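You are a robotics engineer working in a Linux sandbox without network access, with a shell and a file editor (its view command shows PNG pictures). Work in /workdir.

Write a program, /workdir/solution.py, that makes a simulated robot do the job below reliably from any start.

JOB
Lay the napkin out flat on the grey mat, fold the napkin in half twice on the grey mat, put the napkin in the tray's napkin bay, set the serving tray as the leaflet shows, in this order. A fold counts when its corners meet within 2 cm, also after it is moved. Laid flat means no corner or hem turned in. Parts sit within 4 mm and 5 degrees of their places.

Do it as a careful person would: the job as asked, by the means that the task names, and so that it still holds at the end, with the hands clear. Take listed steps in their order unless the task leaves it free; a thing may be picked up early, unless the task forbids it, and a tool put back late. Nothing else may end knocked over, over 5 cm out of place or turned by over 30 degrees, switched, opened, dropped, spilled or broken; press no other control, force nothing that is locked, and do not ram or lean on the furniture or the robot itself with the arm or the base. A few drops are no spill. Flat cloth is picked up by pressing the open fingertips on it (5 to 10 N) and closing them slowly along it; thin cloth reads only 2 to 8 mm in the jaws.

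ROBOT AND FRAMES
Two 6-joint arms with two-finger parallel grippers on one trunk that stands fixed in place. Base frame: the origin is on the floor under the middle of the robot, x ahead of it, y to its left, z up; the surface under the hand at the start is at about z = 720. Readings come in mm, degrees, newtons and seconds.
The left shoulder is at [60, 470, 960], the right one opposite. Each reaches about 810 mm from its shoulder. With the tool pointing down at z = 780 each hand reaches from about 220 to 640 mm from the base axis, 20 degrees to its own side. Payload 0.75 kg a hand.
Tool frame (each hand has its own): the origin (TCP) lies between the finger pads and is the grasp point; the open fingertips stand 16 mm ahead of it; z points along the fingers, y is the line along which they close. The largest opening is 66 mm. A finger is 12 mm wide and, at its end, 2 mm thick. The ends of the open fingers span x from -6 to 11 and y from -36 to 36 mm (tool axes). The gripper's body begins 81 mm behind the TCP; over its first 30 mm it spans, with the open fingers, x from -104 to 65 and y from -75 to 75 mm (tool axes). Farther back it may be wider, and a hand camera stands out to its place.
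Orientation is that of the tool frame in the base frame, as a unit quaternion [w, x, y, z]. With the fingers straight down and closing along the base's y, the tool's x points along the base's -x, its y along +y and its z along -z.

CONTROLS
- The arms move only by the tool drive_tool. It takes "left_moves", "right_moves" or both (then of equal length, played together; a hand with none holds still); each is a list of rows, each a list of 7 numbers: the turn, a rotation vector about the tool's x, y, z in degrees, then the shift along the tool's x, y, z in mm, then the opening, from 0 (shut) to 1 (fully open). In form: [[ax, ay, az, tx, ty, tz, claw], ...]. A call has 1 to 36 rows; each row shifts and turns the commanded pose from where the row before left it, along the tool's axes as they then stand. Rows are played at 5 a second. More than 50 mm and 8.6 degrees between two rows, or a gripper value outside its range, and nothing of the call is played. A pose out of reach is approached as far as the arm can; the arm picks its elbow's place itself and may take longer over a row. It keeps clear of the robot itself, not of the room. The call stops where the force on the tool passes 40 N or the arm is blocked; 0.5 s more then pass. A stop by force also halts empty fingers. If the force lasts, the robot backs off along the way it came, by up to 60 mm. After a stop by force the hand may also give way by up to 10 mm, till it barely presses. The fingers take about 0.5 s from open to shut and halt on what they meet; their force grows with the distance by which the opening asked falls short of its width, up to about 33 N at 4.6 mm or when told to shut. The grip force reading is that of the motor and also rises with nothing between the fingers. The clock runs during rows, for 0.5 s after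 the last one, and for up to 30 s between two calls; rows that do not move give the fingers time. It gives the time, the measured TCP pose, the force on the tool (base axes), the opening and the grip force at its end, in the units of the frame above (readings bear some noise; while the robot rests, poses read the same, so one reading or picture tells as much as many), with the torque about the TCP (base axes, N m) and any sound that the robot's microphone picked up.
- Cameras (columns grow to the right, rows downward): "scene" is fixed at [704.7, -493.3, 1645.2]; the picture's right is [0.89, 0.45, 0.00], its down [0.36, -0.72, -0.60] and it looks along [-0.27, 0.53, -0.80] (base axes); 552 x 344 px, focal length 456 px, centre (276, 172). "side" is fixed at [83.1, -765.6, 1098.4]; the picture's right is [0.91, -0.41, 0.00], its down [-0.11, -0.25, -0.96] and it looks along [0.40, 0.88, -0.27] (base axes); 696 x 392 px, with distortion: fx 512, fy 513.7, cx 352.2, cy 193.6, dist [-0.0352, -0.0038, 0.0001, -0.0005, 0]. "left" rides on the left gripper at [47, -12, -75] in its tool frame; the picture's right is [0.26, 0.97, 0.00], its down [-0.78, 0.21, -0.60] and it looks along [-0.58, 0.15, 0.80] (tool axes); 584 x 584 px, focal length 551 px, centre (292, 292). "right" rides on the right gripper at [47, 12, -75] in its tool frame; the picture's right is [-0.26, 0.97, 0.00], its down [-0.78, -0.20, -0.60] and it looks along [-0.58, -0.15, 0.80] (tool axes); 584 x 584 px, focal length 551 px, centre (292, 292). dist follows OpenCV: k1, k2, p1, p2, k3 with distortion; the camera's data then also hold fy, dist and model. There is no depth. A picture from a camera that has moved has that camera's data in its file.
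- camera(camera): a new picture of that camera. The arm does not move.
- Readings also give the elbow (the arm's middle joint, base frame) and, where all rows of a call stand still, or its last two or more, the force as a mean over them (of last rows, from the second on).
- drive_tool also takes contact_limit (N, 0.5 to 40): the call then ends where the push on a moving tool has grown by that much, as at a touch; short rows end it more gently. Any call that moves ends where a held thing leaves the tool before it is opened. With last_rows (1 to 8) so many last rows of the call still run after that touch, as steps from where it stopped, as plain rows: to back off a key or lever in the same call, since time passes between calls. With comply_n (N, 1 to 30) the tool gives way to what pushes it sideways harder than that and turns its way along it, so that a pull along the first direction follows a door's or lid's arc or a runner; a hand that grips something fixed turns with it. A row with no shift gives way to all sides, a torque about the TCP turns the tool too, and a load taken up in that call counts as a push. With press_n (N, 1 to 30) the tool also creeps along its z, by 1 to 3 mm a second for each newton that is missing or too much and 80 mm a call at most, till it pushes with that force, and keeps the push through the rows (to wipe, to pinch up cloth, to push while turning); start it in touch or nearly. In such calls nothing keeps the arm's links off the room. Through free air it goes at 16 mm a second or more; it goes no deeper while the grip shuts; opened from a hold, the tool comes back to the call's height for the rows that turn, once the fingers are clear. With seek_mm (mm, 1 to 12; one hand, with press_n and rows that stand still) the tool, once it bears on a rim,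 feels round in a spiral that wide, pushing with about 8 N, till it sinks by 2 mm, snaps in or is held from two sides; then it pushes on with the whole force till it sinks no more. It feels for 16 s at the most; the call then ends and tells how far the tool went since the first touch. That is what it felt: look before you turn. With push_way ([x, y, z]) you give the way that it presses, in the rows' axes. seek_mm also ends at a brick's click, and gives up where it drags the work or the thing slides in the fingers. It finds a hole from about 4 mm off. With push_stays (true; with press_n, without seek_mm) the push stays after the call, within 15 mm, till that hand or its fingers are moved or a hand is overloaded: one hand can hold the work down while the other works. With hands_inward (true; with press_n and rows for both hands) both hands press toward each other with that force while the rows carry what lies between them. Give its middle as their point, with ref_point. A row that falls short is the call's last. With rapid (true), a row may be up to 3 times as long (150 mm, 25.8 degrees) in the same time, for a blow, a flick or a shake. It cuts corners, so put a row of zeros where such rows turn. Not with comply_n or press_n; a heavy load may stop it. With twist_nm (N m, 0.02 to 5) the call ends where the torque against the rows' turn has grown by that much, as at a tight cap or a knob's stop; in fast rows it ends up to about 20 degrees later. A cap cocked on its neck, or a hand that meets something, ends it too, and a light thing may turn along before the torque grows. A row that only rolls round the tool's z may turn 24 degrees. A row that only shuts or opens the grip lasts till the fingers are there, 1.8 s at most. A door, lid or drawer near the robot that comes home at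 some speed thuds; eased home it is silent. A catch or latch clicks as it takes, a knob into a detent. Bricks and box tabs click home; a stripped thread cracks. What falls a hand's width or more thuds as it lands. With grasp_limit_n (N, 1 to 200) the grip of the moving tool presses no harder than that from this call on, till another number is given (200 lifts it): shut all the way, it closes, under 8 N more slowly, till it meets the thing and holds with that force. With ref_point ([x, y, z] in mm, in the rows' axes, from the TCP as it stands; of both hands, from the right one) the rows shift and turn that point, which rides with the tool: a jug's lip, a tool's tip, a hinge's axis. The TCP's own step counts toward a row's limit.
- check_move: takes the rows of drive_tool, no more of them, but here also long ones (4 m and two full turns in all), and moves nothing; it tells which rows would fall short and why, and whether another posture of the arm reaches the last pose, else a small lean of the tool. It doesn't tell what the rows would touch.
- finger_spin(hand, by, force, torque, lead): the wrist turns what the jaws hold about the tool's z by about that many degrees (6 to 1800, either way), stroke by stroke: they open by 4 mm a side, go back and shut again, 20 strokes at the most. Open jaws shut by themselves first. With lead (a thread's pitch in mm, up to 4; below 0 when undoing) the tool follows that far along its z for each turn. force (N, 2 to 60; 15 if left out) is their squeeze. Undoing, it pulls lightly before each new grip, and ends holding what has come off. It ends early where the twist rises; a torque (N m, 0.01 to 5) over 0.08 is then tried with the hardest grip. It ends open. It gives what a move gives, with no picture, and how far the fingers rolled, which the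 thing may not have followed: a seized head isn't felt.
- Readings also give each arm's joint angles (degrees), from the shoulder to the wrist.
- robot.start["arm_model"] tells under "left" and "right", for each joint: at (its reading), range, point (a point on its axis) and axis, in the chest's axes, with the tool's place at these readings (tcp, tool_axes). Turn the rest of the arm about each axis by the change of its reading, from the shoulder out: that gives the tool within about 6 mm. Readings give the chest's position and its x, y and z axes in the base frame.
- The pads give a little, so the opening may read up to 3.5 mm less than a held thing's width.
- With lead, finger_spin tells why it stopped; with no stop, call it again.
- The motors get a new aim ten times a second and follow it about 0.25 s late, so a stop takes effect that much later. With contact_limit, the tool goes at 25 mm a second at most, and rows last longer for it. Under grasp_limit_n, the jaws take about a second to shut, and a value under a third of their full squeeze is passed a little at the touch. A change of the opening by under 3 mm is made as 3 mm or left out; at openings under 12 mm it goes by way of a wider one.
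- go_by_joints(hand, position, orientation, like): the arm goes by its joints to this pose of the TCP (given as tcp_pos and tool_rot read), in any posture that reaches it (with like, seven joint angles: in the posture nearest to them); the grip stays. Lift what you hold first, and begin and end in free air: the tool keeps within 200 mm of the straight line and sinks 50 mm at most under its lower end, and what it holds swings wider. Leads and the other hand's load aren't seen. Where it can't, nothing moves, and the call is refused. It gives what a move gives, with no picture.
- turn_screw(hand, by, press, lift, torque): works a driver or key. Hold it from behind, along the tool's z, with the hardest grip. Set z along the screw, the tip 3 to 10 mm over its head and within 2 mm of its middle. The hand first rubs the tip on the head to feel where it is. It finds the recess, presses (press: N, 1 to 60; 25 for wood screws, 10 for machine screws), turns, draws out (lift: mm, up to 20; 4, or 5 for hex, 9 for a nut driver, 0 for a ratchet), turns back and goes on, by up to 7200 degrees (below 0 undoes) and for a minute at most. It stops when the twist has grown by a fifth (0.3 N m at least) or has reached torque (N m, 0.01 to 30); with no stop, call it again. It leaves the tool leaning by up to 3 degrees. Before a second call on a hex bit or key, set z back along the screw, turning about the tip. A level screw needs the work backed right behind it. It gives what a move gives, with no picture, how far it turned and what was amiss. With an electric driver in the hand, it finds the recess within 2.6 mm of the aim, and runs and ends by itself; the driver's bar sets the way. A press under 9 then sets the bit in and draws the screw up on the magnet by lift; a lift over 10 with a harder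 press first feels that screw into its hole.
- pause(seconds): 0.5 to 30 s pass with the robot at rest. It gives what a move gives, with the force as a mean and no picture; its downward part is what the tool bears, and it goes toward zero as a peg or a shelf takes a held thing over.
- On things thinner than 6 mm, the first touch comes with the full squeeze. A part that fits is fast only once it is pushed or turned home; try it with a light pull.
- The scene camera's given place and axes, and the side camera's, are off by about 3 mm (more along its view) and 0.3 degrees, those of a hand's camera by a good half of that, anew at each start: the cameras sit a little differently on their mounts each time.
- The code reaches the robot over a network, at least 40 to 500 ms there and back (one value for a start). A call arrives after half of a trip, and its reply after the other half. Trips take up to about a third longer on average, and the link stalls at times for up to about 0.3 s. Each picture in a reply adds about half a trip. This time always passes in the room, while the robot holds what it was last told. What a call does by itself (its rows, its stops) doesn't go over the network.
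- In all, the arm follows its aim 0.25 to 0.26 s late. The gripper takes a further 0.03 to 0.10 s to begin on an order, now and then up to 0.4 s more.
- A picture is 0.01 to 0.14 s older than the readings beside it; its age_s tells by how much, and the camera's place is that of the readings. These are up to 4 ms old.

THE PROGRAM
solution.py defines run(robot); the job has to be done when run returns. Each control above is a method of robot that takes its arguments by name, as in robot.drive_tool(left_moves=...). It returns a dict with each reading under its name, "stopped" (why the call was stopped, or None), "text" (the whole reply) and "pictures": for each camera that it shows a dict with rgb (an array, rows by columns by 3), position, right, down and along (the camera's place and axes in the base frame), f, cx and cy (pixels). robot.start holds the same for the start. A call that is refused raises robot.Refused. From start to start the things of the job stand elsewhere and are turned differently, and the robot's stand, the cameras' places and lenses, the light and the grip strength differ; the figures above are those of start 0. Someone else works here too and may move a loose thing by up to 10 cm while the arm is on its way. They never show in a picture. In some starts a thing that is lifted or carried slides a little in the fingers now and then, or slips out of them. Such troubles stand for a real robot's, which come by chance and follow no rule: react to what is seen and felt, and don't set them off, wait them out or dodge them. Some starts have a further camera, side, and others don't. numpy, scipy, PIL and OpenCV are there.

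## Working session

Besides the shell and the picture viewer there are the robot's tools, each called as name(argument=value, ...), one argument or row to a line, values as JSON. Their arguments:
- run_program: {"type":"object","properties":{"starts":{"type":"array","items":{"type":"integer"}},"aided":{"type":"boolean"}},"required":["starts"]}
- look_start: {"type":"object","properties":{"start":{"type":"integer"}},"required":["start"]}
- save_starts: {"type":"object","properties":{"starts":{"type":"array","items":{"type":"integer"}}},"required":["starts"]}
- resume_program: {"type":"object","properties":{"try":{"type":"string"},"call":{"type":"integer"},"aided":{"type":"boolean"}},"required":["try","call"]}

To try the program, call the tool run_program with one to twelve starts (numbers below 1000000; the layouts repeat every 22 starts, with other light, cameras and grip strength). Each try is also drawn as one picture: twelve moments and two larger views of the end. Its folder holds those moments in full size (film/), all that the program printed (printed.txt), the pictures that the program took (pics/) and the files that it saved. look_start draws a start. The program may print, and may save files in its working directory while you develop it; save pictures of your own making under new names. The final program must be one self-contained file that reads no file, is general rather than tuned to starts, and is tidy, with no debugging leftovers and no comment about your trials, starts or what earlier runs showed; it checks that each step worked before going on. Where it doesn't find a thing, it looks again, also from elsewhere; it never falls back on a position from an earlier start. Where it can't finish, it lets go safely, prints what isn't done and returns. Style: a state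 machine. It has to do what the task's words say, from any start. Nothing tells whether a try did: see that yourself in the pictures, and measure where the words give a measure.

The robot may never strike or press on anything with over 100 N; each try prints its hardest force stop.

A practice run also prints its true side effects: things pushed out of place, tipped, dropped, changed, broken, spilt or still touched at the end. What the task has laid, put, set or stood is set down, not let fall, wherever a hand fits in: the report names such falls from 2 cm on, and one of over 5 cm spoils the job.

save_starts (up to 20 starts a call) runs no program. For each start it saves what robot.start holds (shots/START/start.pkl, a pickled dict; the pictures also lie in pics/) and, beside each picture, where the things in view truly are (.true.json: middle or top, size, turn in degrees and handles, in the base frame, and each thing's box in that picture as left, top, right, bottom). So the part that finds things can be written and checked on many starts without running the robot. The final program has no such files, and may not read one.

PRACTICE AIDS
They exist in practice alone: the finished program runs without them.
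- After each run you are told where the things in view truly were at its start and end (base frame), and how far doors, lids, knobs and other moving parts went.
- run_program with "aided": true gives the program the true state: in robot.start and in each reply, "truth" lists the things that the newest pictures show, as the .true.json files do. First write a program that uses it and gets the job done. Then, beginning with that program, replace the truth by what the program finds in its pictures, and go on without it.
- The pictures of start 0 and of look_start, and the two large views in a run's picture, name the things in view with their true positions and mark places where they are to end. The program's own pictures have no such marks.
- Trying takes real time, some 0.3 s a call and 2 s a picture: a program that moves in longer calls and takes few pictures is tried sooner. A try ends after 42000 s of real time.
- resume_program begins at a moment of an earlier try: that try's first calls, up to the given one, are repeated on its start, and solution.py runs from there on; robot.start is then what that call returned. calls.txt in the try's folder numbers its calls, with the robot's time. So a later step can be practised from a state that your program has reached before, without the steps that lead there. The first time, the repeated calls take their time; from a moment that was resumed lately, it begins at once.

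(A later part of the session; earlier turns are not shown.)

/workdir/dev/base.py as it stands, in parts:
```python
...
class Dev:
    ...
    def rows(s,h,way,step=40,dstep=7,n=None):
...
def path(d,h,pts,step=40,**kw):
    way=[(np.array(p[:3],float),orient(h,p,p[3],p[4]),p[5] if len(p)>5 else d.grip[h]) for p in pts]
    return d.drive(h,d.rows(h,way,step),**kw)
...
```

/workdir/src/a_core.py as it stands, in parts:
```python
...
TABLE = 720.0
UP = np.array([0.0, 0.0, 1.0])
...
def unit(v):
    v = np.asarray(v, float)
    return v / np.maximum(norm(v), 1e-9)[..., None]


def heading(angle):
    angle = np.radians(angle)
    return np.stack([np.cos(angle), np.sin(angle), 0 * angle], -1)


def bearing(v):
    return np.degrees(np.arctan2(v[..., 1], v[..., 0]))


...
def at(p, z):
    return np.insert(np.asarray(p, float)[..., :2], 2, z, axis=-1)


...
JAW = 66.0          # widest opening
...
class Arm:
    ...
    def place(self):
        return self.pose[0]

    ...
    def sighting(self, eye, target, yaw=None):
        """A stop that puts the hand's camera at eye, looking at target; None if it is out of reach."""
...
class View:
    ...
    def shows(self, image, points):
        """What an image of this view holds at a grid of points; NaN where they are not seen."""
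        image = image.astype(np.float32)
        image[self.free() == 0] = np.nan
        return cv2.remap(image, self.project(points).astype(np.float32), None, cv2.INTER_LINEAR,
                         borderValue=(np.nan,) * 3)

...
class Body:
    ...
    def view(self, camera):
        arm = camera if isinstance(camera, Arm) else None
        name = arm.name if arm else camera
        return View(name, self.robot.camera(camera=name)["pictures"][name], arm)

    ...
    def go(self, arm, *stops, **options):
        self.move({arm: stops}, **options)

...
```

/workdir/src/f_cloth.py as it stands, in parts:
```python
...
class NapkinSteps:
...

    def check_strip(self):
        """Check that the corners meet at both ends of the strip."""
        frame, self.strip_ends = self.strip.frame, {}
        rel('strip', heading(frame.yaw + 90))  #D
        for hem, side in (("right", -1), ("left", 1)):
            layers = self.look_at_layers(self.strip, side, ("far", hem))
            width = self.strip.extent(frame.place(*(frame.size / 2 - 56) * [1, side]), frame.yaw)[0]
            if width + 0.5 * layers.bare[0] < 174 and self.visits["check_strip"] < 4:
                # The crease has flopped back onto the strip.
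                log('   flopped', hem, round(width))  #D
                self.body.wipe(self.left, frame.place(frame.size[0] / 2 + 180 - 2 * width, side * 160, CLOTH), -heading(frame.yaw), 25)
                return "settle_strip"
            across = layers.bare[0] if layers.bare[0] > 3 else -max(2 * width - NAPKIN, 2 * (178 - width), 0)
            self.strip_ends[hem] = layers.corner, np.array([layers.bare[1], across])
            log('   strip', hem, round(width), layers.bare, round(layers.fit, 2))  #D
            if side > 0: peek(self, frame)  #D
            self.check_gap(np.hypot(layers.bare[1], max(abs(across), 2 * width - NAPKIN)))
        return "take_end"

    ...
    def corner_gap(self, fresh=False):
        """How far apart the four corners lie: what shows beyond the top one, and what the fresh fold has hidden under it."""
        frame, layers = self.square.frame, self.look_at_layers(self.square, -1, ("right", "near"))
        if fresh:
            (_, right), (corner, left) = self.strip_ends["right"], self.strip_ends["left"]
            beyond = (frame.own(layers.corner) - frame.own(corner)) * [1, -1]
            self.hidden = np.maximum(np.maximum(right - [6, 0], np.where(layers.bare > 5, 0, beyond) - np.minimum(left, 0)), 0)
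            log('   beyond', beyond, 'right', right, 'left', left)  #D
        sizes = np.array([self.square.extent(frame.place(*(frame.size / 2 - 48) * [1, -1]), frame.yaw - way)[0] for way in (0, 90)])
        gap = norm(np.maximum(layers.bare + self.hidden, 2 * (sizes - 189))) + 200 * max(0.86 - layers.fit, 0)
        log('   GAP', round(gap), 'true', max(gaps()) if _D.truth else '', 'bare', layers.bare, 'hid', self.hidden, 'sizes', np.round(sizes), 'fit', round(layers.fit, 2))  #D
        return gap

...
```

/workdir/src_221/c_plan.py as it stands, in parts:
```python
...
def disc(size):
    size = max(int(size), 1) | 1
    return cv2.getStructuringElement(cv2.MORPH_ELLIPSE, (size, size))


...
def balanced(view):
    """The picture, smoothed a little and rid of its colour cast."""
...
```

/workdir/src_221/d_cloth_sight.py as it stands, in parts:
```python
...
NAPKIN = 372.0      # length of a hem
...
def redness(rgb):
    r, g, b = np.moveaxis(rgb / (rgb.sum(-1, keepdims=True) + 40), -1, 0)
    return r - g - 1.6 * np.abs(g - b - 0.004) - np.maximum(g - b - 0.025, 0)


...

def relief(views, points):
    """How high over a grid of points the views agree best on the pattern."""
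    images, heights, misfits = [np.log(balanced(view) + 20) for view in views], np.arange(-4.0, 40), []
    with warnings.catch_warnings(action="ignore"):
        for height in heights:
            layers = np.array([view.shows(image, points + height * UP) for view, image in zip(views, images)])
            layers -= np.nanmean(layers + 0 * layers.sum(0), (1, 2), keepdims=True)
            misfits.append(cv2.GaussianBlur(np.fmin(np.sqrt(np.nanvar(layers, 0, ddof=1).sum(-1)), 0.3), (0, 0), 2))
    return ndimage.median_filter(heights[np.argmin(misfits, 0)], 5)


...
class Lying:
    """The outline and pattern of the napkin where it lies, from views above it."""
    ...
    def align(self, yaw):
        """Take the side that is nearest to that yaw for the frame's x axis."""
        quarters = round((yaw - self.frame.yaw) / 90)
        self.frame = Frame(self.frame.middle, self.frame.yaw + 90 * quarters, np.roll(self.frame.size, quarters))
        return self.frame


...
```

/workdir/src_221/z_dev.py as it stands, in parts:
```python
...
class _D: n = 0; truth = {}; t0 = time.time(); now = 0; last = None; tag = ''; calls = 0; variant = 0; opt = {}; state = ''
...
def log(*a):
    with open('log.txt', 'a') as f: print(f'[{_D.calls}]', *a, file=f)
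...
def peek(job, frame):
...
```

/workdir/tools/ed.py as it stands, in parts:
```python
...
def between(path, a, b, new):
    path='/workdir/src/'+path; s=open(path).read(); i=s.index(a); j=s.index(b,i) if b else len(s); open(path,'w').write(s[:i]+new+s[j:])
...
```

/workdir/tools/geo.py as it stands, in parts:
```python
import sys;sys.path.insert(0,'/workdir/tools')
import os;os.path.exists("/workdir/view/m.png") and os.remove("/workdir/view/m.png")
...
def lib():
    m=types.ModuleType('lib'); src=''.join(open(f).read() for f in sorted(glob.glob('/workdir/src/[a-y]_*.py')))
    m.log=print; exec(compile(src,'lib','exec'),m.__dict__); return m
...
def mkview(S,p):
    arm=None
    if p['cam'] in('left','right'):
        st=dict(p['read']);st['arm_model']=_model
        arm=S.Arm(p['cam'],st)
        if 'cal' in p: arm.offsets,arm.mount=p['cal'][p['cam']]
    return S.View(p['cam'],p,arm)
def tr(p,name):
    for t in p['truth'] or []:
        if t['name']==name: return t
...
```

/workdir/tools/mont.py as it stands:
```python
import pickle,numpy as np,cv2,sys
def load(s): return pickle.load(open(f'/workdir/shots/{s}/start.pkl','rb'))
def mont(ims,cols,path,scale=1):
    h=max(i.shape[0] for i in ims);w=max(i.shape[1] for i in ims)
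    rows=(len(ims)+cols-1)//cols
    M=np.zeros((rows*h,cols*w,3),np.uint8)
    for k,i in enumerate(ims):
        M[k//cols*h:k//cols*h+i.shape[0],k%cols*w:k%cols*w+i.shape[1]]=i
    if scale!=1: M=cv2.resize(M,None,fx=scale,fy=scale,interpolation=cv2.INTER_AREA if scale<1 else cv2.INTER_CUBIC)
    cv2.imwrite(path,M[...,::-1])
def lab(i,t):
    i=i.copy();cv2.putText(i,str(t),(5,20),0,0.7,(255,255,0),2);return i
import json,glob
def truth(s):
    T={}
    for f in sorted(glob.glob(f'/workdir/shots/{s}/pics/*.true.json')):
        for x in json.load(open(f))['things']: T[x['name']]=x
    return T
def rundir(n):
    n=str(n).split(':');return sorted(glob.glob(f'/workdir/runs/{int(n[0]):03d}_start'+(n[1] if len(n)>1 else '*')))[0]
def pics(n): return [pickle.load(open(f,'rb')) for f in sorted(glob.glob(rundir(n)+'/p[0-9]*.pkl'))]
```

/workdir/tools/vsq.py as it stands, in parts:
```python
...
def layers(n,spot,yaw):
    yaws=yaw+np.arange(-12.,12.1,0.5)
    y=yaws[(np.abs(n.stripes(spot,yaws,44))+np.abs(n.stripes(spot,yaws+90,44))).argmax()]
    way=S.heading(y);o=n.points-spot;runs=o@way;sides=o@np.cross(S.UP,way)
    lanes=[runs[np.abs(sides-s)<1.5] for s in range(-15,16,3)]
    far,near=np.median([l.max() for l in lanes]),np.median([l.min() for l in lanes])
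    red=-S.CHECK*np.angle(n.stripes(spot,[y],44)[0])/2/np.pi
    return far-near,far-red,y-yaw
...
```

```bash
cd /workdir; sed -n '/^def save_state/,/^def /p' src/z_dev.py; grep -n "def save_state" -A14 dev/main.py | head -40; ls runs/225_start436 | head -30; cat tools/apx.py | head -20
```

```text
def save_state(job, name):
    arms = [(a.offsets, a.mount, a.command, a.opening, a.lag, a.slack, a.friction) for a in _D.body.arms]
    _P(open(f's{_D.calls:04d}_{name}.pkl', 'wb')).dump((name, _D.calls, arms, {k: v for k, v in job.__dict__.items()}, _D.truth))
def fix_shapes(job):
calls.txt
film
film.png
log.txt
p000.pkl
p001.pkl
p002.pkl
p003.pkl
p004.pkl
p005.pkl
p006.pkl
p007.pkl
p008.pkl
p009.pkl
p010.pkl
p011.pkl
p012.pkl
p013.pkl
p014.pkl
p015.pkl
p016.pkl
p017.pkl
p018.pkl
p019.pkl
p020.pkl
p021.pkl
p022.pkl
p023.pkl
p024.pkl
p025.pkl
from geo import *
import warnings;warnings.simplefilter('ignore')
S=lib();S.log=lambda *a:None
ims=[];data=[]
for r in sys.argv[1].split():
  for d in sorted(glob.glob(f'/workdir/runs/{r}_start*')):
    no=int(d.split('start')[1]);L=open(d+'/log.txt').read().split('\n')
    idx=[i for i,l in enumerate(L) if '== stow' in l]
    if not idx: continue
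    i=idx[0];call=int(L[i].split(']')[0][1:]);w=[l for l in L[i:] if 'scoop w' in l];toe=[l for l in L[i:] if ' toe ' in l]
    if not w: continue
    P=[p for p in pics(f'{r}:{no}') if p['tag']=='stereo' and p['calls']<=call][-4:]
    V=[mkview(S,p) for p in P];sq=S.Lying(V+V[-1:]*3,725);f=sq.align(90)
    steps=np.arange(-20,60,2.);vs=np.arange(-100,101,2.)
    H=S.relief(V,f.place(steps-f.size[0]/2,vs[:,None],720))
    print(r,no,w[0].split()[-1],toe[0].split('toe')[1],np.median(H[46:55],0).astype(int)[4:].tolist())
    data.append((r,no,w[0].split()[-1],H))
    rgb=np.nan_to_num(V[-1].shows(V[-1].rgb,f.place(np.arange(-20,60,.5)-f.size[0]/2,np.arange(-100,102,.5)[:,None],725))).astype(np.uint8)
    h=cv2.applyColorMap(np.clip((cv2.resize(H,None,fx=4,fy=4,interpolation=0)-np.median(H[:,-8:])+5)*10,0,255).astype(np.uint8),cv2.COLORMAP_JET)[...,::-1]
    ims.append(lab(np.hstack([rgb,h]),f'{no} {w[0].split()[-1]}'))
```

```bash
cd /workdir; cp -r src src_225; python3 - <<'E'
import sys;sys.path.insert(0,'/workdir/tools'); from ed import *
sub(D,'def relief(views, points):','''def under_stripe(view, frame, red):
    """How wide a stripe of that colour, the under half's first, a low view shows along the left end of the strip's crease."""
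    points = frame.place(np.arange(-30.0, 110) - frame.size[0] / 2, frame.size[1] / 2 - np.arange(18.0, 78)[:, None])
    image = np.nan_to_num(view.shows(redness(balanced(view)), points))
    edge = ndimage.grey_opening(cv2.morphologyEx((image > 0.04).astype(np.uint8), cv2.MORPH_OPEN, disc(3)).argmax(1), 23)
    profile = np.take_along_axis(image, edge[:, None] + np.arange(56), 1).mean(0)
    like = (profile > np.percentile(profile, (12, 88)).mean()) == red
    log('   wall', np.round(profile[:40:2] * 100).astype(int).tolist())  #D
    return np.argmax(np.cumsum(np.concatenate([[0], like[:28] - 0.55])))


def relief(views, points):''')
E
cat > tools/wl.py <<'E'
from geo import *
import warnings;warnings.simplefilter('ignore')
S=lib();out=[];S.log=lambda *a:out.append(a);rows=[]
for r in sys.argv[1].split():
  for d in sorted(glob.glob(f'/workdir/runs/{r}_start*')):
    no=int(d.split('start')[1]);down=[];last=None
    H=[(int(l.split(']')[0][1:]),[float(x) for x in l.split('[')[-1].strip(']\n').split()]) for l in open(d+'/log.txt') if 'hems far' in l]
    for p in pics(f'{r}:{no}'):
        if p['tag']=='down' and p['state']=='settle_strip':
            if last is not None and p['calls']-last>3: down=[]
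            down.append(p);last=p['calls']
        if p['tag']=='low!':
            c=np.array(tr(p,'napkin')['own_corners'],float);k=np.argsort(c[:,1]);L=c[k[2:]];u=S.unit(S.at(L.mean(0)-c[k[:2]].mean(0),0));v=np.cross(u,S.UP)
            i=sorted(k[2:]);dd=c[i[0]]-c[i[1]]
            e=[h for cc,h in H if cc<p['calls']][-1];red=abs(e[0])<abs(e[1])
            f=S.Lying([mkview(S,q) for q in down]).align(S.bearing(v))
            w=S.under_stripe(mkview(S,p),f,red)
            rows.append((abs(dd@v),f'{r} {no} v{dd@v:.0f} red {red} W {w} {out[-1][1]}'))
for r in sorted(rows): print(r[1])
E
cd tools; python3 wl.py "221 225"
```

```text
225 438 v-0 red True W 11 [5, 8, 9, 9, 8, 7, 6, 4, 4, 4, 4, 5, 6, 7, 9, 9, 10, 9, 9, 8]
225 407 v0 red False W 28 [4, 8, 8, 7, 5, 4, 4, 5, 7, 6, 6, 5, 4, 2, 2, 3, 6, 8, 10, 11]
225 433 v1 red False W 28 [3, 4, 3, 3, 3, 3, 3, 4, 6, 7, 7, 6, 4, 3, 3, 3, 3, 4, 5, 9]
225 407 v1 red True W 16 [4, 11, 12, 11, 11, 10, 10, 8, 4, 2, 1, 1, 2, 5, 7, 8, 10, 10, 11, 8]
225 423 v-1 red False W 28 [3, 5, 4, 2, 1, 2, 4, 6, 7, 4, 2, 1, 1, 1, 1, 4, 7, 9, 10, 10]
221 432 v-1 red False W 15 [2, 2, 2, 2, 2, 2, 2, 5, 10, 11, 11, 11, 11, 11, 9, 5, 2, 2, 2, 2]
221 428 v2 red False W 4 [1, 2, 4, 4, 4, 4, 4, 4, 4, 2, 0, 0, 0, 0, 0, 0, 1, 2, 4, 5]
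221 428 v-2 red True W 0 [1, 5, 5, 5, 5, 5, 5, 4, 3, 1, 0, 0, 0, 0, 0, 0, 5, 11, 11, 11]
225 439 v-2 red False W 28 [3, 6, 6, 6, 7, 8, 7, 3, 3, 3, 2, 2, 2, 3, 7, 8, 8, 10, 10, 10]
225 439 v-2 red False W 28 [3, 5, 5, 5, 5, 6, 7, 5, 5, 5, 4, 2, 2, 2, 4, 5, 6, 7, 9, 10]
221 431 v-3 red False W 2 [1, 3, 4, 4, 4, 4, 4, 4, 2, 0, 0, 0, 0, 0, 0, 0, 3, 4, 4, 4]
225 398 v3 red False W 1 [4, 8, 10, 12, 14, 11, 9, 7, 5, 7, 6, 2, 1, 1, 1, 1, 1, 3, 8, 10]
221 427 v4 red False W 28 [3, 7, 10, 10, 3, 1, 3, 6, 8, 7, 3, 1, 1, 1, 2, 3, 6, 10, 10, 10]
221 425 v-4 red False W 14 [4, 4, 3, 3, 4, 4, 5, 8, 11, 12, 11, 11, 10, 7, 4, 3, 3, 4, 5, 7]
221 427 v4 red False W 2 [2, 7, 9, 12, 6, 1, 2, 5, 7, 8, 4, 1, 1, 1, 1, 2, 5, 9, 10, 10]
225 426 v7 red False W 1 [5, 9, 11, 12, 15, 14, 4, 1, 4, 7, 8, 4, 1, 1, 1, 1, 1, 4, 9, 10]
225 437 v11 red False W 2 [4, 9, 12, 14, 16, 14, 11, 6, 2, 5, 7, 4, 2, 1, 1, 1, 1, 4, 7, 9]
225 437 v11 red False W 28 [4, 7, 10, 11, 10, 11, 6, 1, 2, 4, 4, 3, 2, 2, 1, 2, 5, 7, 8, 9]
225 422 v11 red False W 10 [3, 3, 3, 3, 4, 8, 9, 10, 10, 10, 6, 4, 3, 2, 2, 2, 3, 6, 8, 10]
225 437 v12 red False W 28 [4, 7, 10, 10, 10, 10, 5, 3, 4, 3, 2, 2, 2, 2, 3, 5, 7, 7, 8, 9]
221 419 v12 red False W 2 [4, 11, 13, 14, 15, 16, 16, 17, 16, 13, 7, 8, 6, 2, 1, 1, 1, 1, 2, 4]
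225 437 v13 red False W 1 [4, 7, 9, 8, 7, 7, 5, 2, 1, 1, 1, 4, 7, 8, 8, 7, 7, 6, 4, 4]
221 424 v15 red False W 2 [4, 10, 13, 14, 14, 14, 14, 14, 13, 9, 4, 3, 7, 6, 2, 1, 1, 1, 1, 1]
221 424 v16 red False W 2 [3, 10, 13, 14, 15, 15, 15, 15, 14, 14, 10, 3, 3, 8, 6, 2, 1, 1, 1, 1]
221 424 v16 red False W 2 [3, 8, 11, 13, 13, 13, 13, 13, 12, 11, 8, 4, 3, 2, 2, 1, 1, 2, 3, 5]
225 436 v17 red False W 2 [4, 9, 10, 10, 10, 11, 11, 12, 11, 10, 5, 2, 2, 5, 7, 8, 8, 8, 8, 8]
221 434 v19 red False W 2 [4, 11, 17, 18, 18, 18, 18, 18, 18, 18, 16, 11, 6, 5, 8, 10, 11, 10, 5, 3]
221 434 v19 red False W 2 [4, 11, 16, 17, 18, 18, 18, 18, 18, 17, 16, 11, 6, 5, 8, 10, 11, 8, 3, 2]
221 435 v28 red False W 2 [5, 12, 17, 17, 17, 17, 17, 16, 15, 14, 10, 4, 4, 6, 9, 10, 8, 5, 3, 2]
221 420 v34 red False W 2 [5, 12, 16, 17, 18, 18, 18, 18, 18, 14, 11, 6, 7, 9, 7, 4, 2, 2, 2, 2]
```

```bash
cd /workdir/tools; sed -i 's/red=abs(e\[0\])<abs(e\[1\])/red=abs(e[0])>abs(e[1])/' wl.py; python3 wl.py "221 225" | cut -c1-32 | paste - - -; cd ..; for s in 422 437 436; do echo "## $s"; grep -E "strip (left|right)|rel|GAP|flopped|beyond" runs/225_start$s/log.txt | cut -c1-170 | head -14; done
```

```text
225 438 v-0 red False W 25 [5, 8	225 407 v0 red True W 6 [4, 8, 8	225 433 v1 red True W 0 [3, 4, 3
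225 407 v1 red False W 1 [4, 11,	225 423 v-1 red True W 0 [3, 5, 	221 432 v-1 red True W 0 [2, 2, 
221 428 v2 red True W 17 [1, 2, 	221 428 v-2 red False W 28 [1, 5	225 439 v-2 red True W 13 [3, 6,
225 439 v-2 red True W 0 [3, 5, 	221 431 v-3 red True W 17 [1, 3,	225 398 v3 red True W 15 [4, 8, 
221 427 v4 red True W 8 [3, 7, 1	221 425 v-4 red True W 0 [4, 4, 	221 427 v4 red True W 9 [2, 7, 9
225 426 v7 red True W 12 [5, 9, 	225 437 v11 red True W 14 [4, 9,	225 437 v11 red True W 13 [4, 7,
225 422 v11 red True W 0 [3, 3, 	225 437 v12 red True W 12 [4, 7,	221 419 v12 red True W 20 [4, 11
225 437 v13 red True W 13 [4, 7,	221 424 v15 red True W 19 [4, 10	221 424 v16 red True W 21 [3, 10
221 424 v16 red True W 21 [3, 8,	225 436 v17 red True W 19 [4, 9,	221 434 v19 red True W 23 [4, 11
221 434 v19 red True W 23 [4, 11	221 435 v28 red True W 21 [5, 12	221 420 v34 red True W 21 [5, 12
## 422
[330]    rel strip (crease,way,up) [[6, 188, 0], [-6, 176, 0], [0, -187, -8], [0, -177, 6]]
[332]    strip right 182 [0. 3.] 0.96
[334]    strip left 180 [0. 0.] 0.93
[337]    rel start (crease,way,up) [[5, 188, 0], [-6, 176, 0], [1, -187, -8], [0, -177, 6]]
[360]    rel laid (crease,way,up) [[4, 1, 2], [-5, -4, -11], [-4, -4, 11], [5, 6, -1]]
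[371]    rel end (crease,way,up) [[1, 3, -1], [-2, -3, -3], [-1, -4, 7], [2, 4, -4]]
[392]    rel end (crease,way,up) [[7, 4, -1], [5, -2, -2], [-6, -6, 5], [-6, 4, -3]]
[394]    beyond [ -3.8 -18.7] right [3. 0.] left [0. 0.]
[394]    GAP 15 true 16 bare [10. 11.] hid [0. 0.] sizes [191. 185.] fit 0.95
[414]    rel pinched (crease,way,up) [[7, 4, -1], [4, -2, -2], [-5, -6, 6], [-6, 3, -3]]
[427]    rel end (crease,way,up) [[4, 5, 1], [2, 4, -1], [1, -13, -1], [-7, 5, 1]]
[444]    rel end (crease,way,up) [[5, 6, 0], [1, 4, -1], [1, -14, 3], [-6, 5, -1]]
[446]    GAP 18 true 21 bare [18.  1.] hid [0. 0.] sizes [191. 187.] fit 0.95
## 437
[238]    rel strip (crease,way,up) [[4, 186, -1], [-9, 188, -1], [1, -186, -1], [5, -188, 4]]
[240]    strip right 181 [0. 2.] 0.95
[242]    strip left 180 [0. 0.] 0.95
[245]    rel start (crease,way,up) [[5, 186, -1], [-8, 188, -1], [0, -186, -1], [4, -188, 4]]
[272]    rel strip (crease,way,up) [[4, 183, 0], [-8, 186, 0], [1, -184, 0], [3, -185, 1]]
[274]    strip right 182 [0. 0.] 0.96
[276]    strip left 181 [0. 0.] 0.95
[279]    rel start (crease,way,up) [[4, 183, 0], [-8, 186, 0], [1, -184, 0], [3, -185, 1]]
[307]    rel strip (crease,way,up) [[3, 183, 0], [-8, 186, 0], [2, -184, 0], [3, -186, 1]]
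[309]    strip right 179 [0. 1.] 0.95
[311]    strip left 182 [0. 0.] 0.95
[314]    rel start (crease,way,up) [[5, 183, 0], [-6, 186, 0], [0, -184, 0], [1, -186, 1]]
[342]    rel strip (crease,way,up) [[4, 183, 0], [-7, 185, 0], [2, -183, 0], [2, -185, 1]]
[344]    strip right 179 [0. 0.] 0.94
## 436
[265]    rel strip (crease,way,up) [[8, 190, 1], [-10, 183, -2], [-1, -189, -2], [3, -184, 4]]
[267]    strip right 188 [0. 7.] 0.96
[269]    strip left 189 [0. 0.] 0.97
[272]    rel start (crease,way,up) [[5, 191, 1], [-12, 183, -2], [2, -189, -2], [6, -184, 4]]
[295]    rel laid (crease,way,up) [[2, 8, -9], [-16, 1, -13], [6, -12, 21], [9, 3, 2]]
[306]    rel end (crease,way,up) [[1, 2, -2], [-17, -4, -2], [7, -1, 4], [8, 4, -2]]
[327]    rel end (crease,way,up) [[-2, 3, -2], [-11, -5, -2], [7, -3, 5], [5, 4, -2]]
[329]    beyond [  9.3 -19.7] right [ 7.  -3.6] left [ 0.  -6.3]
[329]    GAP 11 true 19 bare [7. 0.] hid [1. 0.] sizes [194. 189.] fit 0.97
[350]    rel pinched (crease,way,up) [[-2, 3, -2], [-11, -5, -2], [7, -3, 5], [5, 4, -2]]
[363]    rel end (crease,way,up) [[-2, 3, -1], [-12, -1, -3], [8, -4, 5], [5, 2, -2]]
[380]    rel end (crease,way,up) [[-2, 3, -1], [-12, -1, -3], [8, -4, 5], [5, 2, -1]]
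[382]    GAP 9 true 21 bare [5. 0.] hid [1. 0.] sizes [193. 189.] fit 0.97
```

```bash
cd /workdir; python3 - <<'E'
import sys;sys.path.insert(0,'/workdir/tools'); from ed import *
between(D,'def under_stripe','def relief','''def under_stripe(view, frame, red):
    """How wide a stripe of that colour, the under half's first, a low view shows along the left end of the strip's crease."""
    points = frame.place(np.arange(-30.0, 110) - frame.size[0] / 2, frame.size[1] / 2 - np.arange(18.0, 78)[:, None])
    rgb = np.nan_to_num(view.shows(balanced(view), points))
    image = (rgb[..., 0] - rgb[..., 1]) / (rgb.sum(-1) + 40)
    pink = cv2.morphologyEx((image > np.median(image[:, :10]) + 0.04).astype(np.uint8), cv2.MORPH_OPEN, disc(3))
    profile = np.take_along_axis(image, ndimage.grey_opening(pink.argmax(1), 23)[:, None] + np.arange(56), 1).mean(0)
    like = (profile > np.percentile(profile, (12, 88)).mean()) == red
    log('   wall', np.round(profile[:40:2] * 100).astype(int).tolist())  #D
    return 4 + like[4:].argmin() if like[4] else 0


''')
E
cd tools; python3 wl.py "221 225"
```

```text
225 438 v-0 red False W 0 [5, 9, 9, 9, 9, 8, 6, 6, 5, 5, 5, 5, 6, 8, 9, 10, 10, 10, 9, 9]
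225 407 v0 red True W 7 [4, 9, 9, 8, 6, 5, 6, 6, 8, 7, 7, 6, 5, 3, 3, 4, 6, 9, 11, 12]
225 433 v1 red True W 0 [3, 5, 3, 2, 2, 2, 3, 5, 7, 8, 8, 8, 6, 3, 3, 3, 3, 3, 4, 8]
225 407 v1 red False W 0 [5, 14, 14, 14, 13, 12, 12, 11, 7, 5, 4, 3, 4, 6, 8, 9, 11, 12, 13, 11]
225 423 v-1 red True W 0 [5, 8, 6, 3, 3, 3, 6, 7, 8, 5, 4, 3, 3, 3, 4, 7, 10, 11, 12, 12]
221 432 v-1 red True W 0 [3, 3, 3, 3, 3, 3, 3, 5, 11, 12, 12, 12, 12, 12, 11, 7, 3, 3, 3, 3]
221 428 v2 red True W 0 [3, 4, 4, 4, 4, 4, 4, 6, 11, 13, 13, 13, 13, 13, 13, 11, 6, 4, 4, 4]
221 428 v-2 red False W 0 [6, 15, 15, 15, 15, 15, 15, 12, 9, 5, 4, 4, 4, 4, 4, 5, 10, 12, 12, 12]
225 439 v-2 red True W 0 [3, 3, 2, 2, 3, 5, 8, 8, 9, 9, 6, 2, 2, 2, 2, 2, 2, 5, 9, 10]
225 439 v-2 red True W 0 [3, 3, 2, 2, 3, 5, 8, 8, 9, 9, 8, 3, 2, 2, 2, 2, 2, 4, 8, 10]
221 431 v-3 red True W 0 [4, 3, 3, 3, 4, 6, 8, 10, 11, 11, 10, 7, 7, 7, 5, 4, 4, 5, 8, 9]
225 398 v3 red True W 15 [5, 10, 13, 15, 17, 14, 12, 9, 7, 9, 8, 4, 4, 4, 4, 4, 4, 5, 10, 12]
221 427 v4 red True W 8 [5, 9, 13, 14, 6, 3, 5, 8, 9, 9, 5, 4, 4, 4, 4, 5, 8, 12, 12, 12]
221 425 v-4 red True W 0 [4, 5, 4, 4, 4, 5, 6, 8, 11, 12, 12, 11, 10, 8, 5, 4, 4, 4, 6, 8]
221 427 v4 red True W 9 [4, 9, 12, 15, 9, 4, 4, 7, 9, 10, 6, 4, 4, 4, 4, 4, 7, 11, 12, 12]
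225 426 v7 red True W 13 [5, 10, 12, 14, 16, 19, 11, 4, 5, 8, 9, 9, 4, 4, 4, 4, 4, 5, 10, 13]
225 437 v11 red True W 15 [4, 10, 13, 16, 18, 19, 15, 12, 4, 5, 8, 7, 4, 3, 3, 3, 3, 4, 8, 10]
225 437 v11 red True W 13 [4, 7, 10, 13, 16, 15, 10, 4, 3, 4, 6, 5, 4, 4, 3, 3, 5, 8, 10, 11]
225 422 v11 red True W 0 [4, 4, 3, 3, 5, 8, 10, 10, 11, 10, 8, 5, 4, 4, 4, 4, 5, 8, 9, 11]
225 437 v12 red True W 13 [4, 8, 11, 13, 14, 13, 8, 4, 5, 5, 4, 4, 4, 4, 4, 5, 8, 9, 10, 11]
221 419 v12 red True W 20 [4, 11, 15, 17, 18, 19, 20, 20, 20, 18, 10, 9, 10, 5, 4, 4, 4, 4, 4, 5]
225 437 v13 red True W 13 [4, 8, 10, 12, 13, 10, 7, 4, 3, 3, 3, 3, 4, 6, 8, 8, 9, 9, 10, 9]
221 424 v15 red True W 20 [4, 12, 15, 17, 17, 18, 18, 18, 18, 15, 8, 5, 8, 10, 5, 4, 4, 4, 4, 4]
221 424 v16 red True W 21 [4, 12, 16, 18, 19, 19, 19, 19, 19, 18, 14, 6, 5, 10, 8, 5, 4, 4, 4, 4]
221 424 v16 red True W 21 [4, 10, 14, 15, 16, 16, 16, 16, 15, 15, 12, 8, 6, 5, 5, 4, 4, 4, 5, 7]
225 436 v17 red True W 19 [4, 10, 12, 12, 12, 13, 13, 13, 13, 12, 6, 3, 3, 6, 8, 9, 9, 9, 8, 7]
221 434 v19 red True W 23 [4, 13, 19, 20, 20, 20, 20, 21, 20, 19, 18, 13, 7, 5, 8, 11, 12, 11, 5, 4]
221 434 v19 red True W 23 [5, 13, 19, 20, 20, 21, 21, 21, 20, 20, 18, 13, 6, 6, 9, 11, 11, 9, 4, 4]
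221 435 v28 red True W 21 [6, 14, 19, 20, 20, 20, 19, 19, 19, 17, 14, 9, 6, 7, 10, 11, 12, 9, 6, 4]
221 420 v34 red True W 21 [5, 13, 17, 19, 20, 20, 21, 21, 21, 20, 15, 8, 7, 10, 9, 6, 4, 4, 4, 4]
```

```bash
cd /workdir; sed -n '/^def nap/,/^def /p' src/z_dev.py | head -12; for s in 221_start419 221_start424 225_start436 221_start434 221_start435 221_start420 225_start437 225_start422 225_start423 225_start433; do echo "## $s"; awk '/== pinch_hem/{f=1} /== settle_strip/{if(f)exit} f' runs/$s/log.txt | grep -E "line|pinch \[|hang|laid|free|span" | cut -c1-200; done
```

```text
def nap(tag='', look=True):
    if not _D.truth: return
    if look and O('side', 0): pic(_D.body, 'side', tag + '_s')
    if look: pic(_D.body, 'scene', tag)
    t = _D.truth.get('napkin')
    if t: log(tag, 'NAP', corners().astype(int).tolist(), 'open', t['lies_open'], 'top', t['top_z'], 'gaps', gaps())
def rel(tag, way):
## 221_start419
[194]    line off -4.9 7.1
[212]    pinch [502.  458.6 720.3] tips [ 0.9  0.2 -0. ] w 2.4 F [-3.9 -0.1  8.5]
[218] hang NAP [[746, 386, 763], [739, 383, 771], [562, 58, 776], [586, 48, 774]] open 0.11 top 956.0 gaps [11, 370, 26, 374, 376, 368]
[218]    span 317 317 [ 3.9 -0.6  2.6] [-9.5 -6.8  3.2] 2.2 1.9
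[220] laid NAP [[616, 421, 721], [602, 428, 721], [440, 102, 750], [446, 104, 760]] open 0.42 top 788.0 gaps [15, 365, 11, 361, 365, 361]
[224] free NAP [[617, 423, 721], [603, 429, 721], [436, 118, 761], [444, 122, 766]] open 0.47 top 772.0 gaps [15, 355, 10, 350, 356, 348]
## 221_start424
[225]    line off -11.1 6.4
[237]    pinch [534.5 455.1 724.5] tips [-0.3  0.4 -0.3] w 3.2 F [-1.9  0.1  9.8]
[243] hang NAP [[731, 390, 761], [714, 387, 769], [546, 60, 773], [579, 49, 771]] open 0.14 top 952.0 gaps [19, 367, 34, 373, 378, 363]
[243]    span 314 317 [-4.   0.7  0.5] [-10.1  -7.5   2.8] 2.0 1.6
[245] laid NAP [[607, 419, 721], [590, 426, 721], [424, 107, 757], [427, 111, 758]] open 0.44 top 784.0 gaps [18, 361, 5, 358, 363, 356]
[249] free NAP [[602, 417, 721], [587, 425, 721], [422, 109, 756], [427, 110, 759]] open 0.48 top 771.0 gaps [17, 358, 5, 355, 358, 355]
## 225_start436
[215]    line -1.9 ridge 34.9
[222]    pinch [476.2 476.7 722.9] tips [-0.7 -0.1  0. ] w 1.8 F [-3.2 -0.   8.1]
[228] hang NAP [[751, 386, 781], [730, 384, 789], [542, 64, 778], [589, 52, 770]] open 0.11 top 954.0 gaps [22, 371, 49, 371, 383, 361]
[228]    span 316 317 [-15.7   2.5  -2.5] [-9.8 -7.2  2.9] 1.8 1.8
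[230] laid NAP [[605, 427, 724], [575, 437, 721], [433, 95, 727], [440, 98, 733]] open 0.41 top 789.0 gaps [31, 370, 9, 368, 373, 365]
[234] free NAP [[604, 428, 724], [575, 437, 721], [432, 95, 727], [440, 98, 733]] open 0.43 top 786.0 gaps [30, 370, 10, 368, 374, 365]
## 221_start434
[228]    line off -4.5 8.2
[240]    pinch [525.7 446.5 718.8] tips [-0.1 -0.1 -0.1] w 2.2 F [-5.8  0.3 10.3]
[246] hang NAP [[740, 395, 768], [712, 402, 779], [574, 56, 771], [597, 49, 773]] open 0.1 top 956.0 gaps [30, 372, 24, 374, 377, 371]
[246]    span 312 317 [ 1.1 -0.1  1.6] [-9.7 -6.6  3.8] 2.2 2.0
[248] laid NAP [[611, 428, 721], [592, 445, 721], [452, 107, 727], [454, 101, 729]] open 0.41 top 792.0 gaps [25, 365, 6, 362, 358, 370]
[252] free NAP [[608, 430, 721], [591, 447, 721], [445, 113, 727], [450, 106, 729]] open 0.46 top 775.0 gaps [24, 364, 8, 360, 356, 369]
## 221_start435
[322]    line off -7.9 5.8
[328]    pinch [507.9 466.8 720.6] tips [ 0.2 -0.1  0.1] w 4.6 F [-0.9  0.  12. ]
[334] hang NAP [[748, 387, 763], [572, 55, 770], [567, 60, 772], [733, 383, 776]] open 0.09 top 954.0 gaps [375, 7, 363, 20, 373, 365]
[334]    span 312 317 [-16.4   1.4  -2.8] [-9.1 -6.   3.1] 1.9 1.9
[337] laid NAP [[606, 432, 725], [442, 114, 728], [442, 120, 733], [580, 446, 721]] open 0.4 top 789.0 gaps [357, 7, 354, 29, 352, 359]
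[341] free NAP [[608, 435, 728], [423, 118, 739], [430, 130, 743], [584, 456, 721]] open 0.47 top 778.0 gaps [367, 14, 361, 32, 353, 374]
## 221_start420
[411]    line off -4.7 6.2
[417]    pinch [498.5 468.2 721.1] tips [ 1.9 -0.  -0. ] w 2.2 F [ 0.3 -0.2  8.2]
[423] hang NAP [[757, 381, 768], [578, 56, 767], [577, 53, 768], [743, 369, 782]] open 0.12 top 949.0 gaps [371, 3, 357, 23, 374, 354]
[423]    span 320 317 [-16.    2.5  -2.6] [-6.9 -5.   0.5] 2.2 1.9
[425] laid NAP [[619, 421, 723], [445, 101, 727], [445, 105, 727], [581, 426, 722]] open 0.43 top 787.0 gaps [364, 4, 348, 38, 360, 352]
[429] free NAP [[620, 424, 723], [438, 107, 727], [438, 110, 727], [582, 428, 722]] open 0.47 top 775.0 gaps [365, 3, 349, 38, 362, 351]
## 225_start437
[185]    line -0.0 ridge 10.6
[207]    pinch [524.9 415.9 716.9] tips [-0.9 -0.3 -0.3] w 1.9 F [-3.8  0.3  8.3]
[213] hang NAP [[761, 388, 775], [739, 385, 767], [577, 66, 769], [597, 54, 771]] open 0.1 top 951.0 gaps [23, 357, 23, 372, 370, 360]
[213]    span 311 317 [-15.2   1.7  -2.3] [-6.2 -3.7  0.5] 1.9 1.9
[215] laid NAP [[617, 420, 721], [606, 431, 721], [438, 108, 727], [438, 102, 733]] open 0.41 top 792.0 gaps [15, 364, 8, 365, 359, 369]
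[219] free NAP [[618, 429, 721], [605, 438, 721], [437, 119, 727], [437, 113, 732]] open 0.46 top 781.0 gaps [15, 360, 7, 364, 359, 366]
## 225_start422
[292]    line -1.0 ridge 15.4
[300]    pinch [527.5 382.6 722.7] tips [ 0.8  0.8 -0.2] w 2.0 F [-3.   0.8  7.3]
[306] hang NAP [[753, 394, 762], [739, 385, 762], [562, 68, 758], [591, 66, 760]] open 0.12 top 941.0 gaps [16, 363, 29, 365, 377, 351]
[306]    span 316 317 [-15.7   2.3  -2.4] [11.5  8.3 -6.5] 2.0 1.7
[308] laid NAP [[617, 425, 730], [601, 421, 730], [433, 95, 721], [437, 107, 734]] open 0.46 top 785.0 gaps [16, 366, 18, 365, 377, 354]
[312] free NAP [[609, 424, 729], [594, 419, 729], [433, 96, 721], [438, 106, 734]] open 0.48 top 771.0 gaps [15, 360, 17, 361, 372, 349]
## 225_start423
[207]    line -0.9 ridge 31.9
[213]    pinch [520.9 444.5 720.4] tips [ 2.3 -0.7 -0. ] w 2.2 F [-2.6  0.5  9.8]
[219] hang NAP [[761, 400, 790], [750, 398, 783], [592, 63, 751], [610, 65, 754]] open 0.09 top 959.0 gaps [13, 371, 18, 369, 379, 362]
[219]    span 321 317 [-6.3  0.7 -0.1] [-0.4 -0.5  0.1] 2.2 1.8
[221] laid NAP [[612, 438, 726], [608, 434, 721], [461, 100, 727], [466, 102, 731]] open 0.41 top 785.0 gaps [7, 364, 6, 366, 370, 361]
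[225] free NAP [[609, 441, 725], [608, 438, 721], [467, 103, 727], [472, 104, 731]] open 0.46 top 786.0 gaps [5, 363, 6, 363, 366, 360]
## 225_start433
[251]    line -0.8 ridge 42.3
[258]    pinch [528.1 423.  726.1] tips [-0.6 -0.7 -2.4] w 1.8 F [-1.9  0.2  2.8]
[264] hang NAP [[754, 397, 782], [737, 394, 773], [564, 70, 749], [595, 62, 746]] open 0.11 top 951.0 gaps [19, 368, 32, 372, 379, 362]
[264]    span 313 317 [-15.2   1.2  -2.7] [10.   7.2 -6.1] 2.0 2.0
[266] laid NAP [[611, 440, 721], [605, 435, 721], [467, 95, 727], [473, 98, 731]] open 0.41 top 787.0 gaps [7, 366, 7, 368, 373, 362]
[270] free NAP [[607, 444, 721], [605, 442, 721], [470, 107, 727], [475, 107, 731]] open 0.46 top 782.0 gaps [2, 361, 6, 362, 363, 359]
```

```bash
cd /workdir; python3 - <<'E'
import sys;sys.path.insert(0,'/workdir/tools'); from ed import *
sub(F,'''    def check_strip(self):''','''    def hidden_lack(self, frame):
        """How far the strip's under half falls short at the left end, by how much of it stands up along the crease."""
        left, spot = self.left, frame.place(12 - frame.size[0] / 2, frame.size[1] / 2 - 10)
        stop = left.sighting(spot + heading(frame.yaw + 150) * 139 + 98 * UP, spot)
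        if not stop or stop[0][2] < TABLE + 35:
            return 0.0
        self.body.go(left, (stop[0] + 60 * UP, stop[1], JAW), stop, speed=230)
        _D.tag = 'low!'  #D
        width = under_stripe(self.body.view(left), frame, self.red_hems["near"])
        log('   under stripe', width)  #D
        self.body.go(left, (stop[0] + 90 * UP, None, JAW))
        return np.interp(width, (6, 16, 19), (0, 9, 20))

    def check_strip(self):''')
sub(F,'''            across = layers.bare[0] if layers.bare[0] > 3 else -max(2 * width - NAPKIN, 2 * (178 - width), 0)
''','''            across = layers.bare[0]
            if across <= 3:
                across = -max(2 * width - NAPKIN, 2 * (178 - width), self.hidden_lack(frame) if hem == "left" else 0)
''')
sub(F,'''            if side > 0: peek(self, frame)  #D
''','')
sub(F,'''np.where(layers.bare > 5, 0, beyond) - np.minimum(left, 0)), 0)''','''beyond - np.minimum(left, 0)), 0)''')
sub(F,'''            self.hidden = np.maximum''','''            beyond = np.clip(beyond, -0.6 * layers.bare, np.where(layers.bare > 5, 0, np.inf))
            self.hidden = np.maximum''')
E
for r in $(ls runs | cut -d_ -f1 | sort -u); do n=$(grep -l "== take_part" runs/${r}_start*/log.txt 2>/dev/null | wc -l); if [ $n -gt 0 ]; then echo "run $r n=$n $(cat runs/${r}_start*/log.txt | grep -E '!! (take_part|carry_part|seat_part|stand_part|check_part|aim_at|find_parts|choose_way|press_cap|check_tray)' | sed 's/^\[[0-9]*\] !! //' | cut -c1-62 | sort | uniq -c | tr '\n' ';' | tr -s ' ' | cut -c1-600)"; fi; done | tail -8
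```

```text
run 166 n=1  1 check_part the oil cruet does not stand upright in its place; 1 find_parts the oil cruet is not seen standing on the table;
run 167 n=1 
run 168 n=6  1 aim_at_seat the place for the salt pot is not where it was; 3 find_parts the oregano pot is not seen standing on the table; 14 find_parts the salt pot is not seen standing on the table; 1 take_part the salt pot is not where it was;
run 175 n=1  1 check_part the yellow stopper is not down in its place; 2 choose_way no hand can bring the yellow stopper to its place;
run 176 n=10  5 aim_at_seat the place for the pepper pot is not where it was; 1 aim_at_seat the place for the yellow stopper is not where it w; 1 carry_part stopped in row 6 (left hand): the force on the tool; 1 carry_part stopped in row 8 (right hand): the held thing left ; 1 check_part the black lid does not sit in its place; 1 check_part the yellow stopper does not sit in its place; 3 check_tray the green lid is no longer in its place; 1 choose_way no hand can bring the salt pot to its place; 2 find_parts the oil cruet is not seen standing anywhere; 3 find_parts the salt pot is not seen standing anywher
run 214 n=6  2 take_part the salt pot is not where it was; 1 take_part the yellow stopper is not where it was;
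run 215 n=4  1 carry_part stopped in row 6 (right hand): the held thing left ; 1 press_cap the left hand cannot reach [609. 107. 903.]; 1 press_cap the left hand cannot reach [609. 108. 903.]; 1 press_cap the left hand cannot reach [613. 103. 897.]; 1 press_cap the left hand cannot reach [613. 103. 898.]; 1 press_cap the left hand cannot reach [614. 103. 896.]; 3 press_cap the left hand cannot reach [614. 103. 897.];
run 225 n=4  10 aim_at_seat the place for the green lid is not where it was; 1 check_part the yellow stopper does not sit in its place; 1 find_parts too often; 1 take_part the fingers did not get the yellow stopper; 1 take_part the oregano pot is not where it was;
```

```bash
cd /workdir; grep -n -B22 -A8 "did not get the yellow" runs/225_start436/log.txt | cut -c1-190; cat dev/x.py
```

```text
337-[635]    move black lid left lean 0 rolls (60, 0) cost 20 rise 46 to [524.1 105.6 764.5] strength 32
338-[637]    part [ 0.8 -0.   0.8] 1.0 [6.5 1.7 1.3]
339-[642]    grasp w 12.4 in hand [-1.6 -0.6 31.7] want [-0.1  0.  33. ]
340-[643] == carry_part t=1042.8 real=2084
341-[645]    carried fit [ 1.1  0.5 -2.8] 0.66 true [3.7 5.6 2.8] 1 w 12.4
342-[645] == seat_part t=1047.4 real=2090
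343-[647]       hover 24 [-3.   0.1  8.1]
344-[648]       hover 8 [ 1.4 -1.   5.4]
345-[648]       over [ 1.4 -1.   5.4]
346-[649]       down [-1.   1.4 -2.3] [-4.   3.3  4. ]
347-[650]       push 4 [ 0.3  0.1 -0.2] [-9.9  8.   8.6]
348-[651]       above -1.1
349-[652]       push 10 [-0.1 -0.1 -0.2] [ 7.  -7.3 16. ]
350-[653]       push 17 [ 0.  -0.1 -0.2] [ 7.6 -5.7 21.7]
351-[654]       left -0.9
352-[656] == check_part t=1060.8 real=2112
353-[658]    verify black lid [-0.   1.4  2.9] proud 0.9 0.97 ('TRUE', array([ 0. ,  0. , -7.5]), 'tilt', 0, [381.0, 176.0])
354-[658] == choose_way t=1062.7 real=2114
355-[658] == take_part t=1062.7 real=2115
356-[658]    move yellow stopper right lean 25 rolls (0, 80) cost 16 rise 36 to [250. -47. 720.] strength 32
357-[661]    part [-1.2 -1.3  2.4] 1.0 [6.8 6.1 2.4]
358-[666]    grasp w 0.0 in hand [ 9.5 -1.7 30.7] want [ 9.4 -0.1 30.4]
359:[669] !! take_part the fingers did not get the yellow stopper
360-[669] == recover t=1080.1 real=2129
361-[669] == find_parts t=1080.1 real=2129
362-[679]    tray [-2.  0.  0.] 0.0
363-[689]    found yellow stopper ['0.81/0.67'] [2.5 0.9 2. ]
364-[689] == choose_way t=1105.6 real=2152
365-[689] == aim_at_seat t=1105.6 real=2152
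366-[692]    seat left [ 2.9 -0.3  1.2] 1.0
367-[692] == take_part t=1111.9 real=2157
def toss(self):
    """dev: put the heap on the mat, then set the tray"""
    b, left = self.body, self.left
    spot = at(self.mat.place(-40, 60), TABLE + 330)
    b.go(left, left.aim(spot, 20), left.aim(at(spot + [0, 60, 0], TABLE + 100), 0)); b.grip(left, JAW, 2)
    b.go(left, left.aim(at(left.place, TABLE + 300), 10))
    return 'find_parts'
if "start" in os.getcwd() and 440 <= start_no() < 880: Job.take_hem = toss
```

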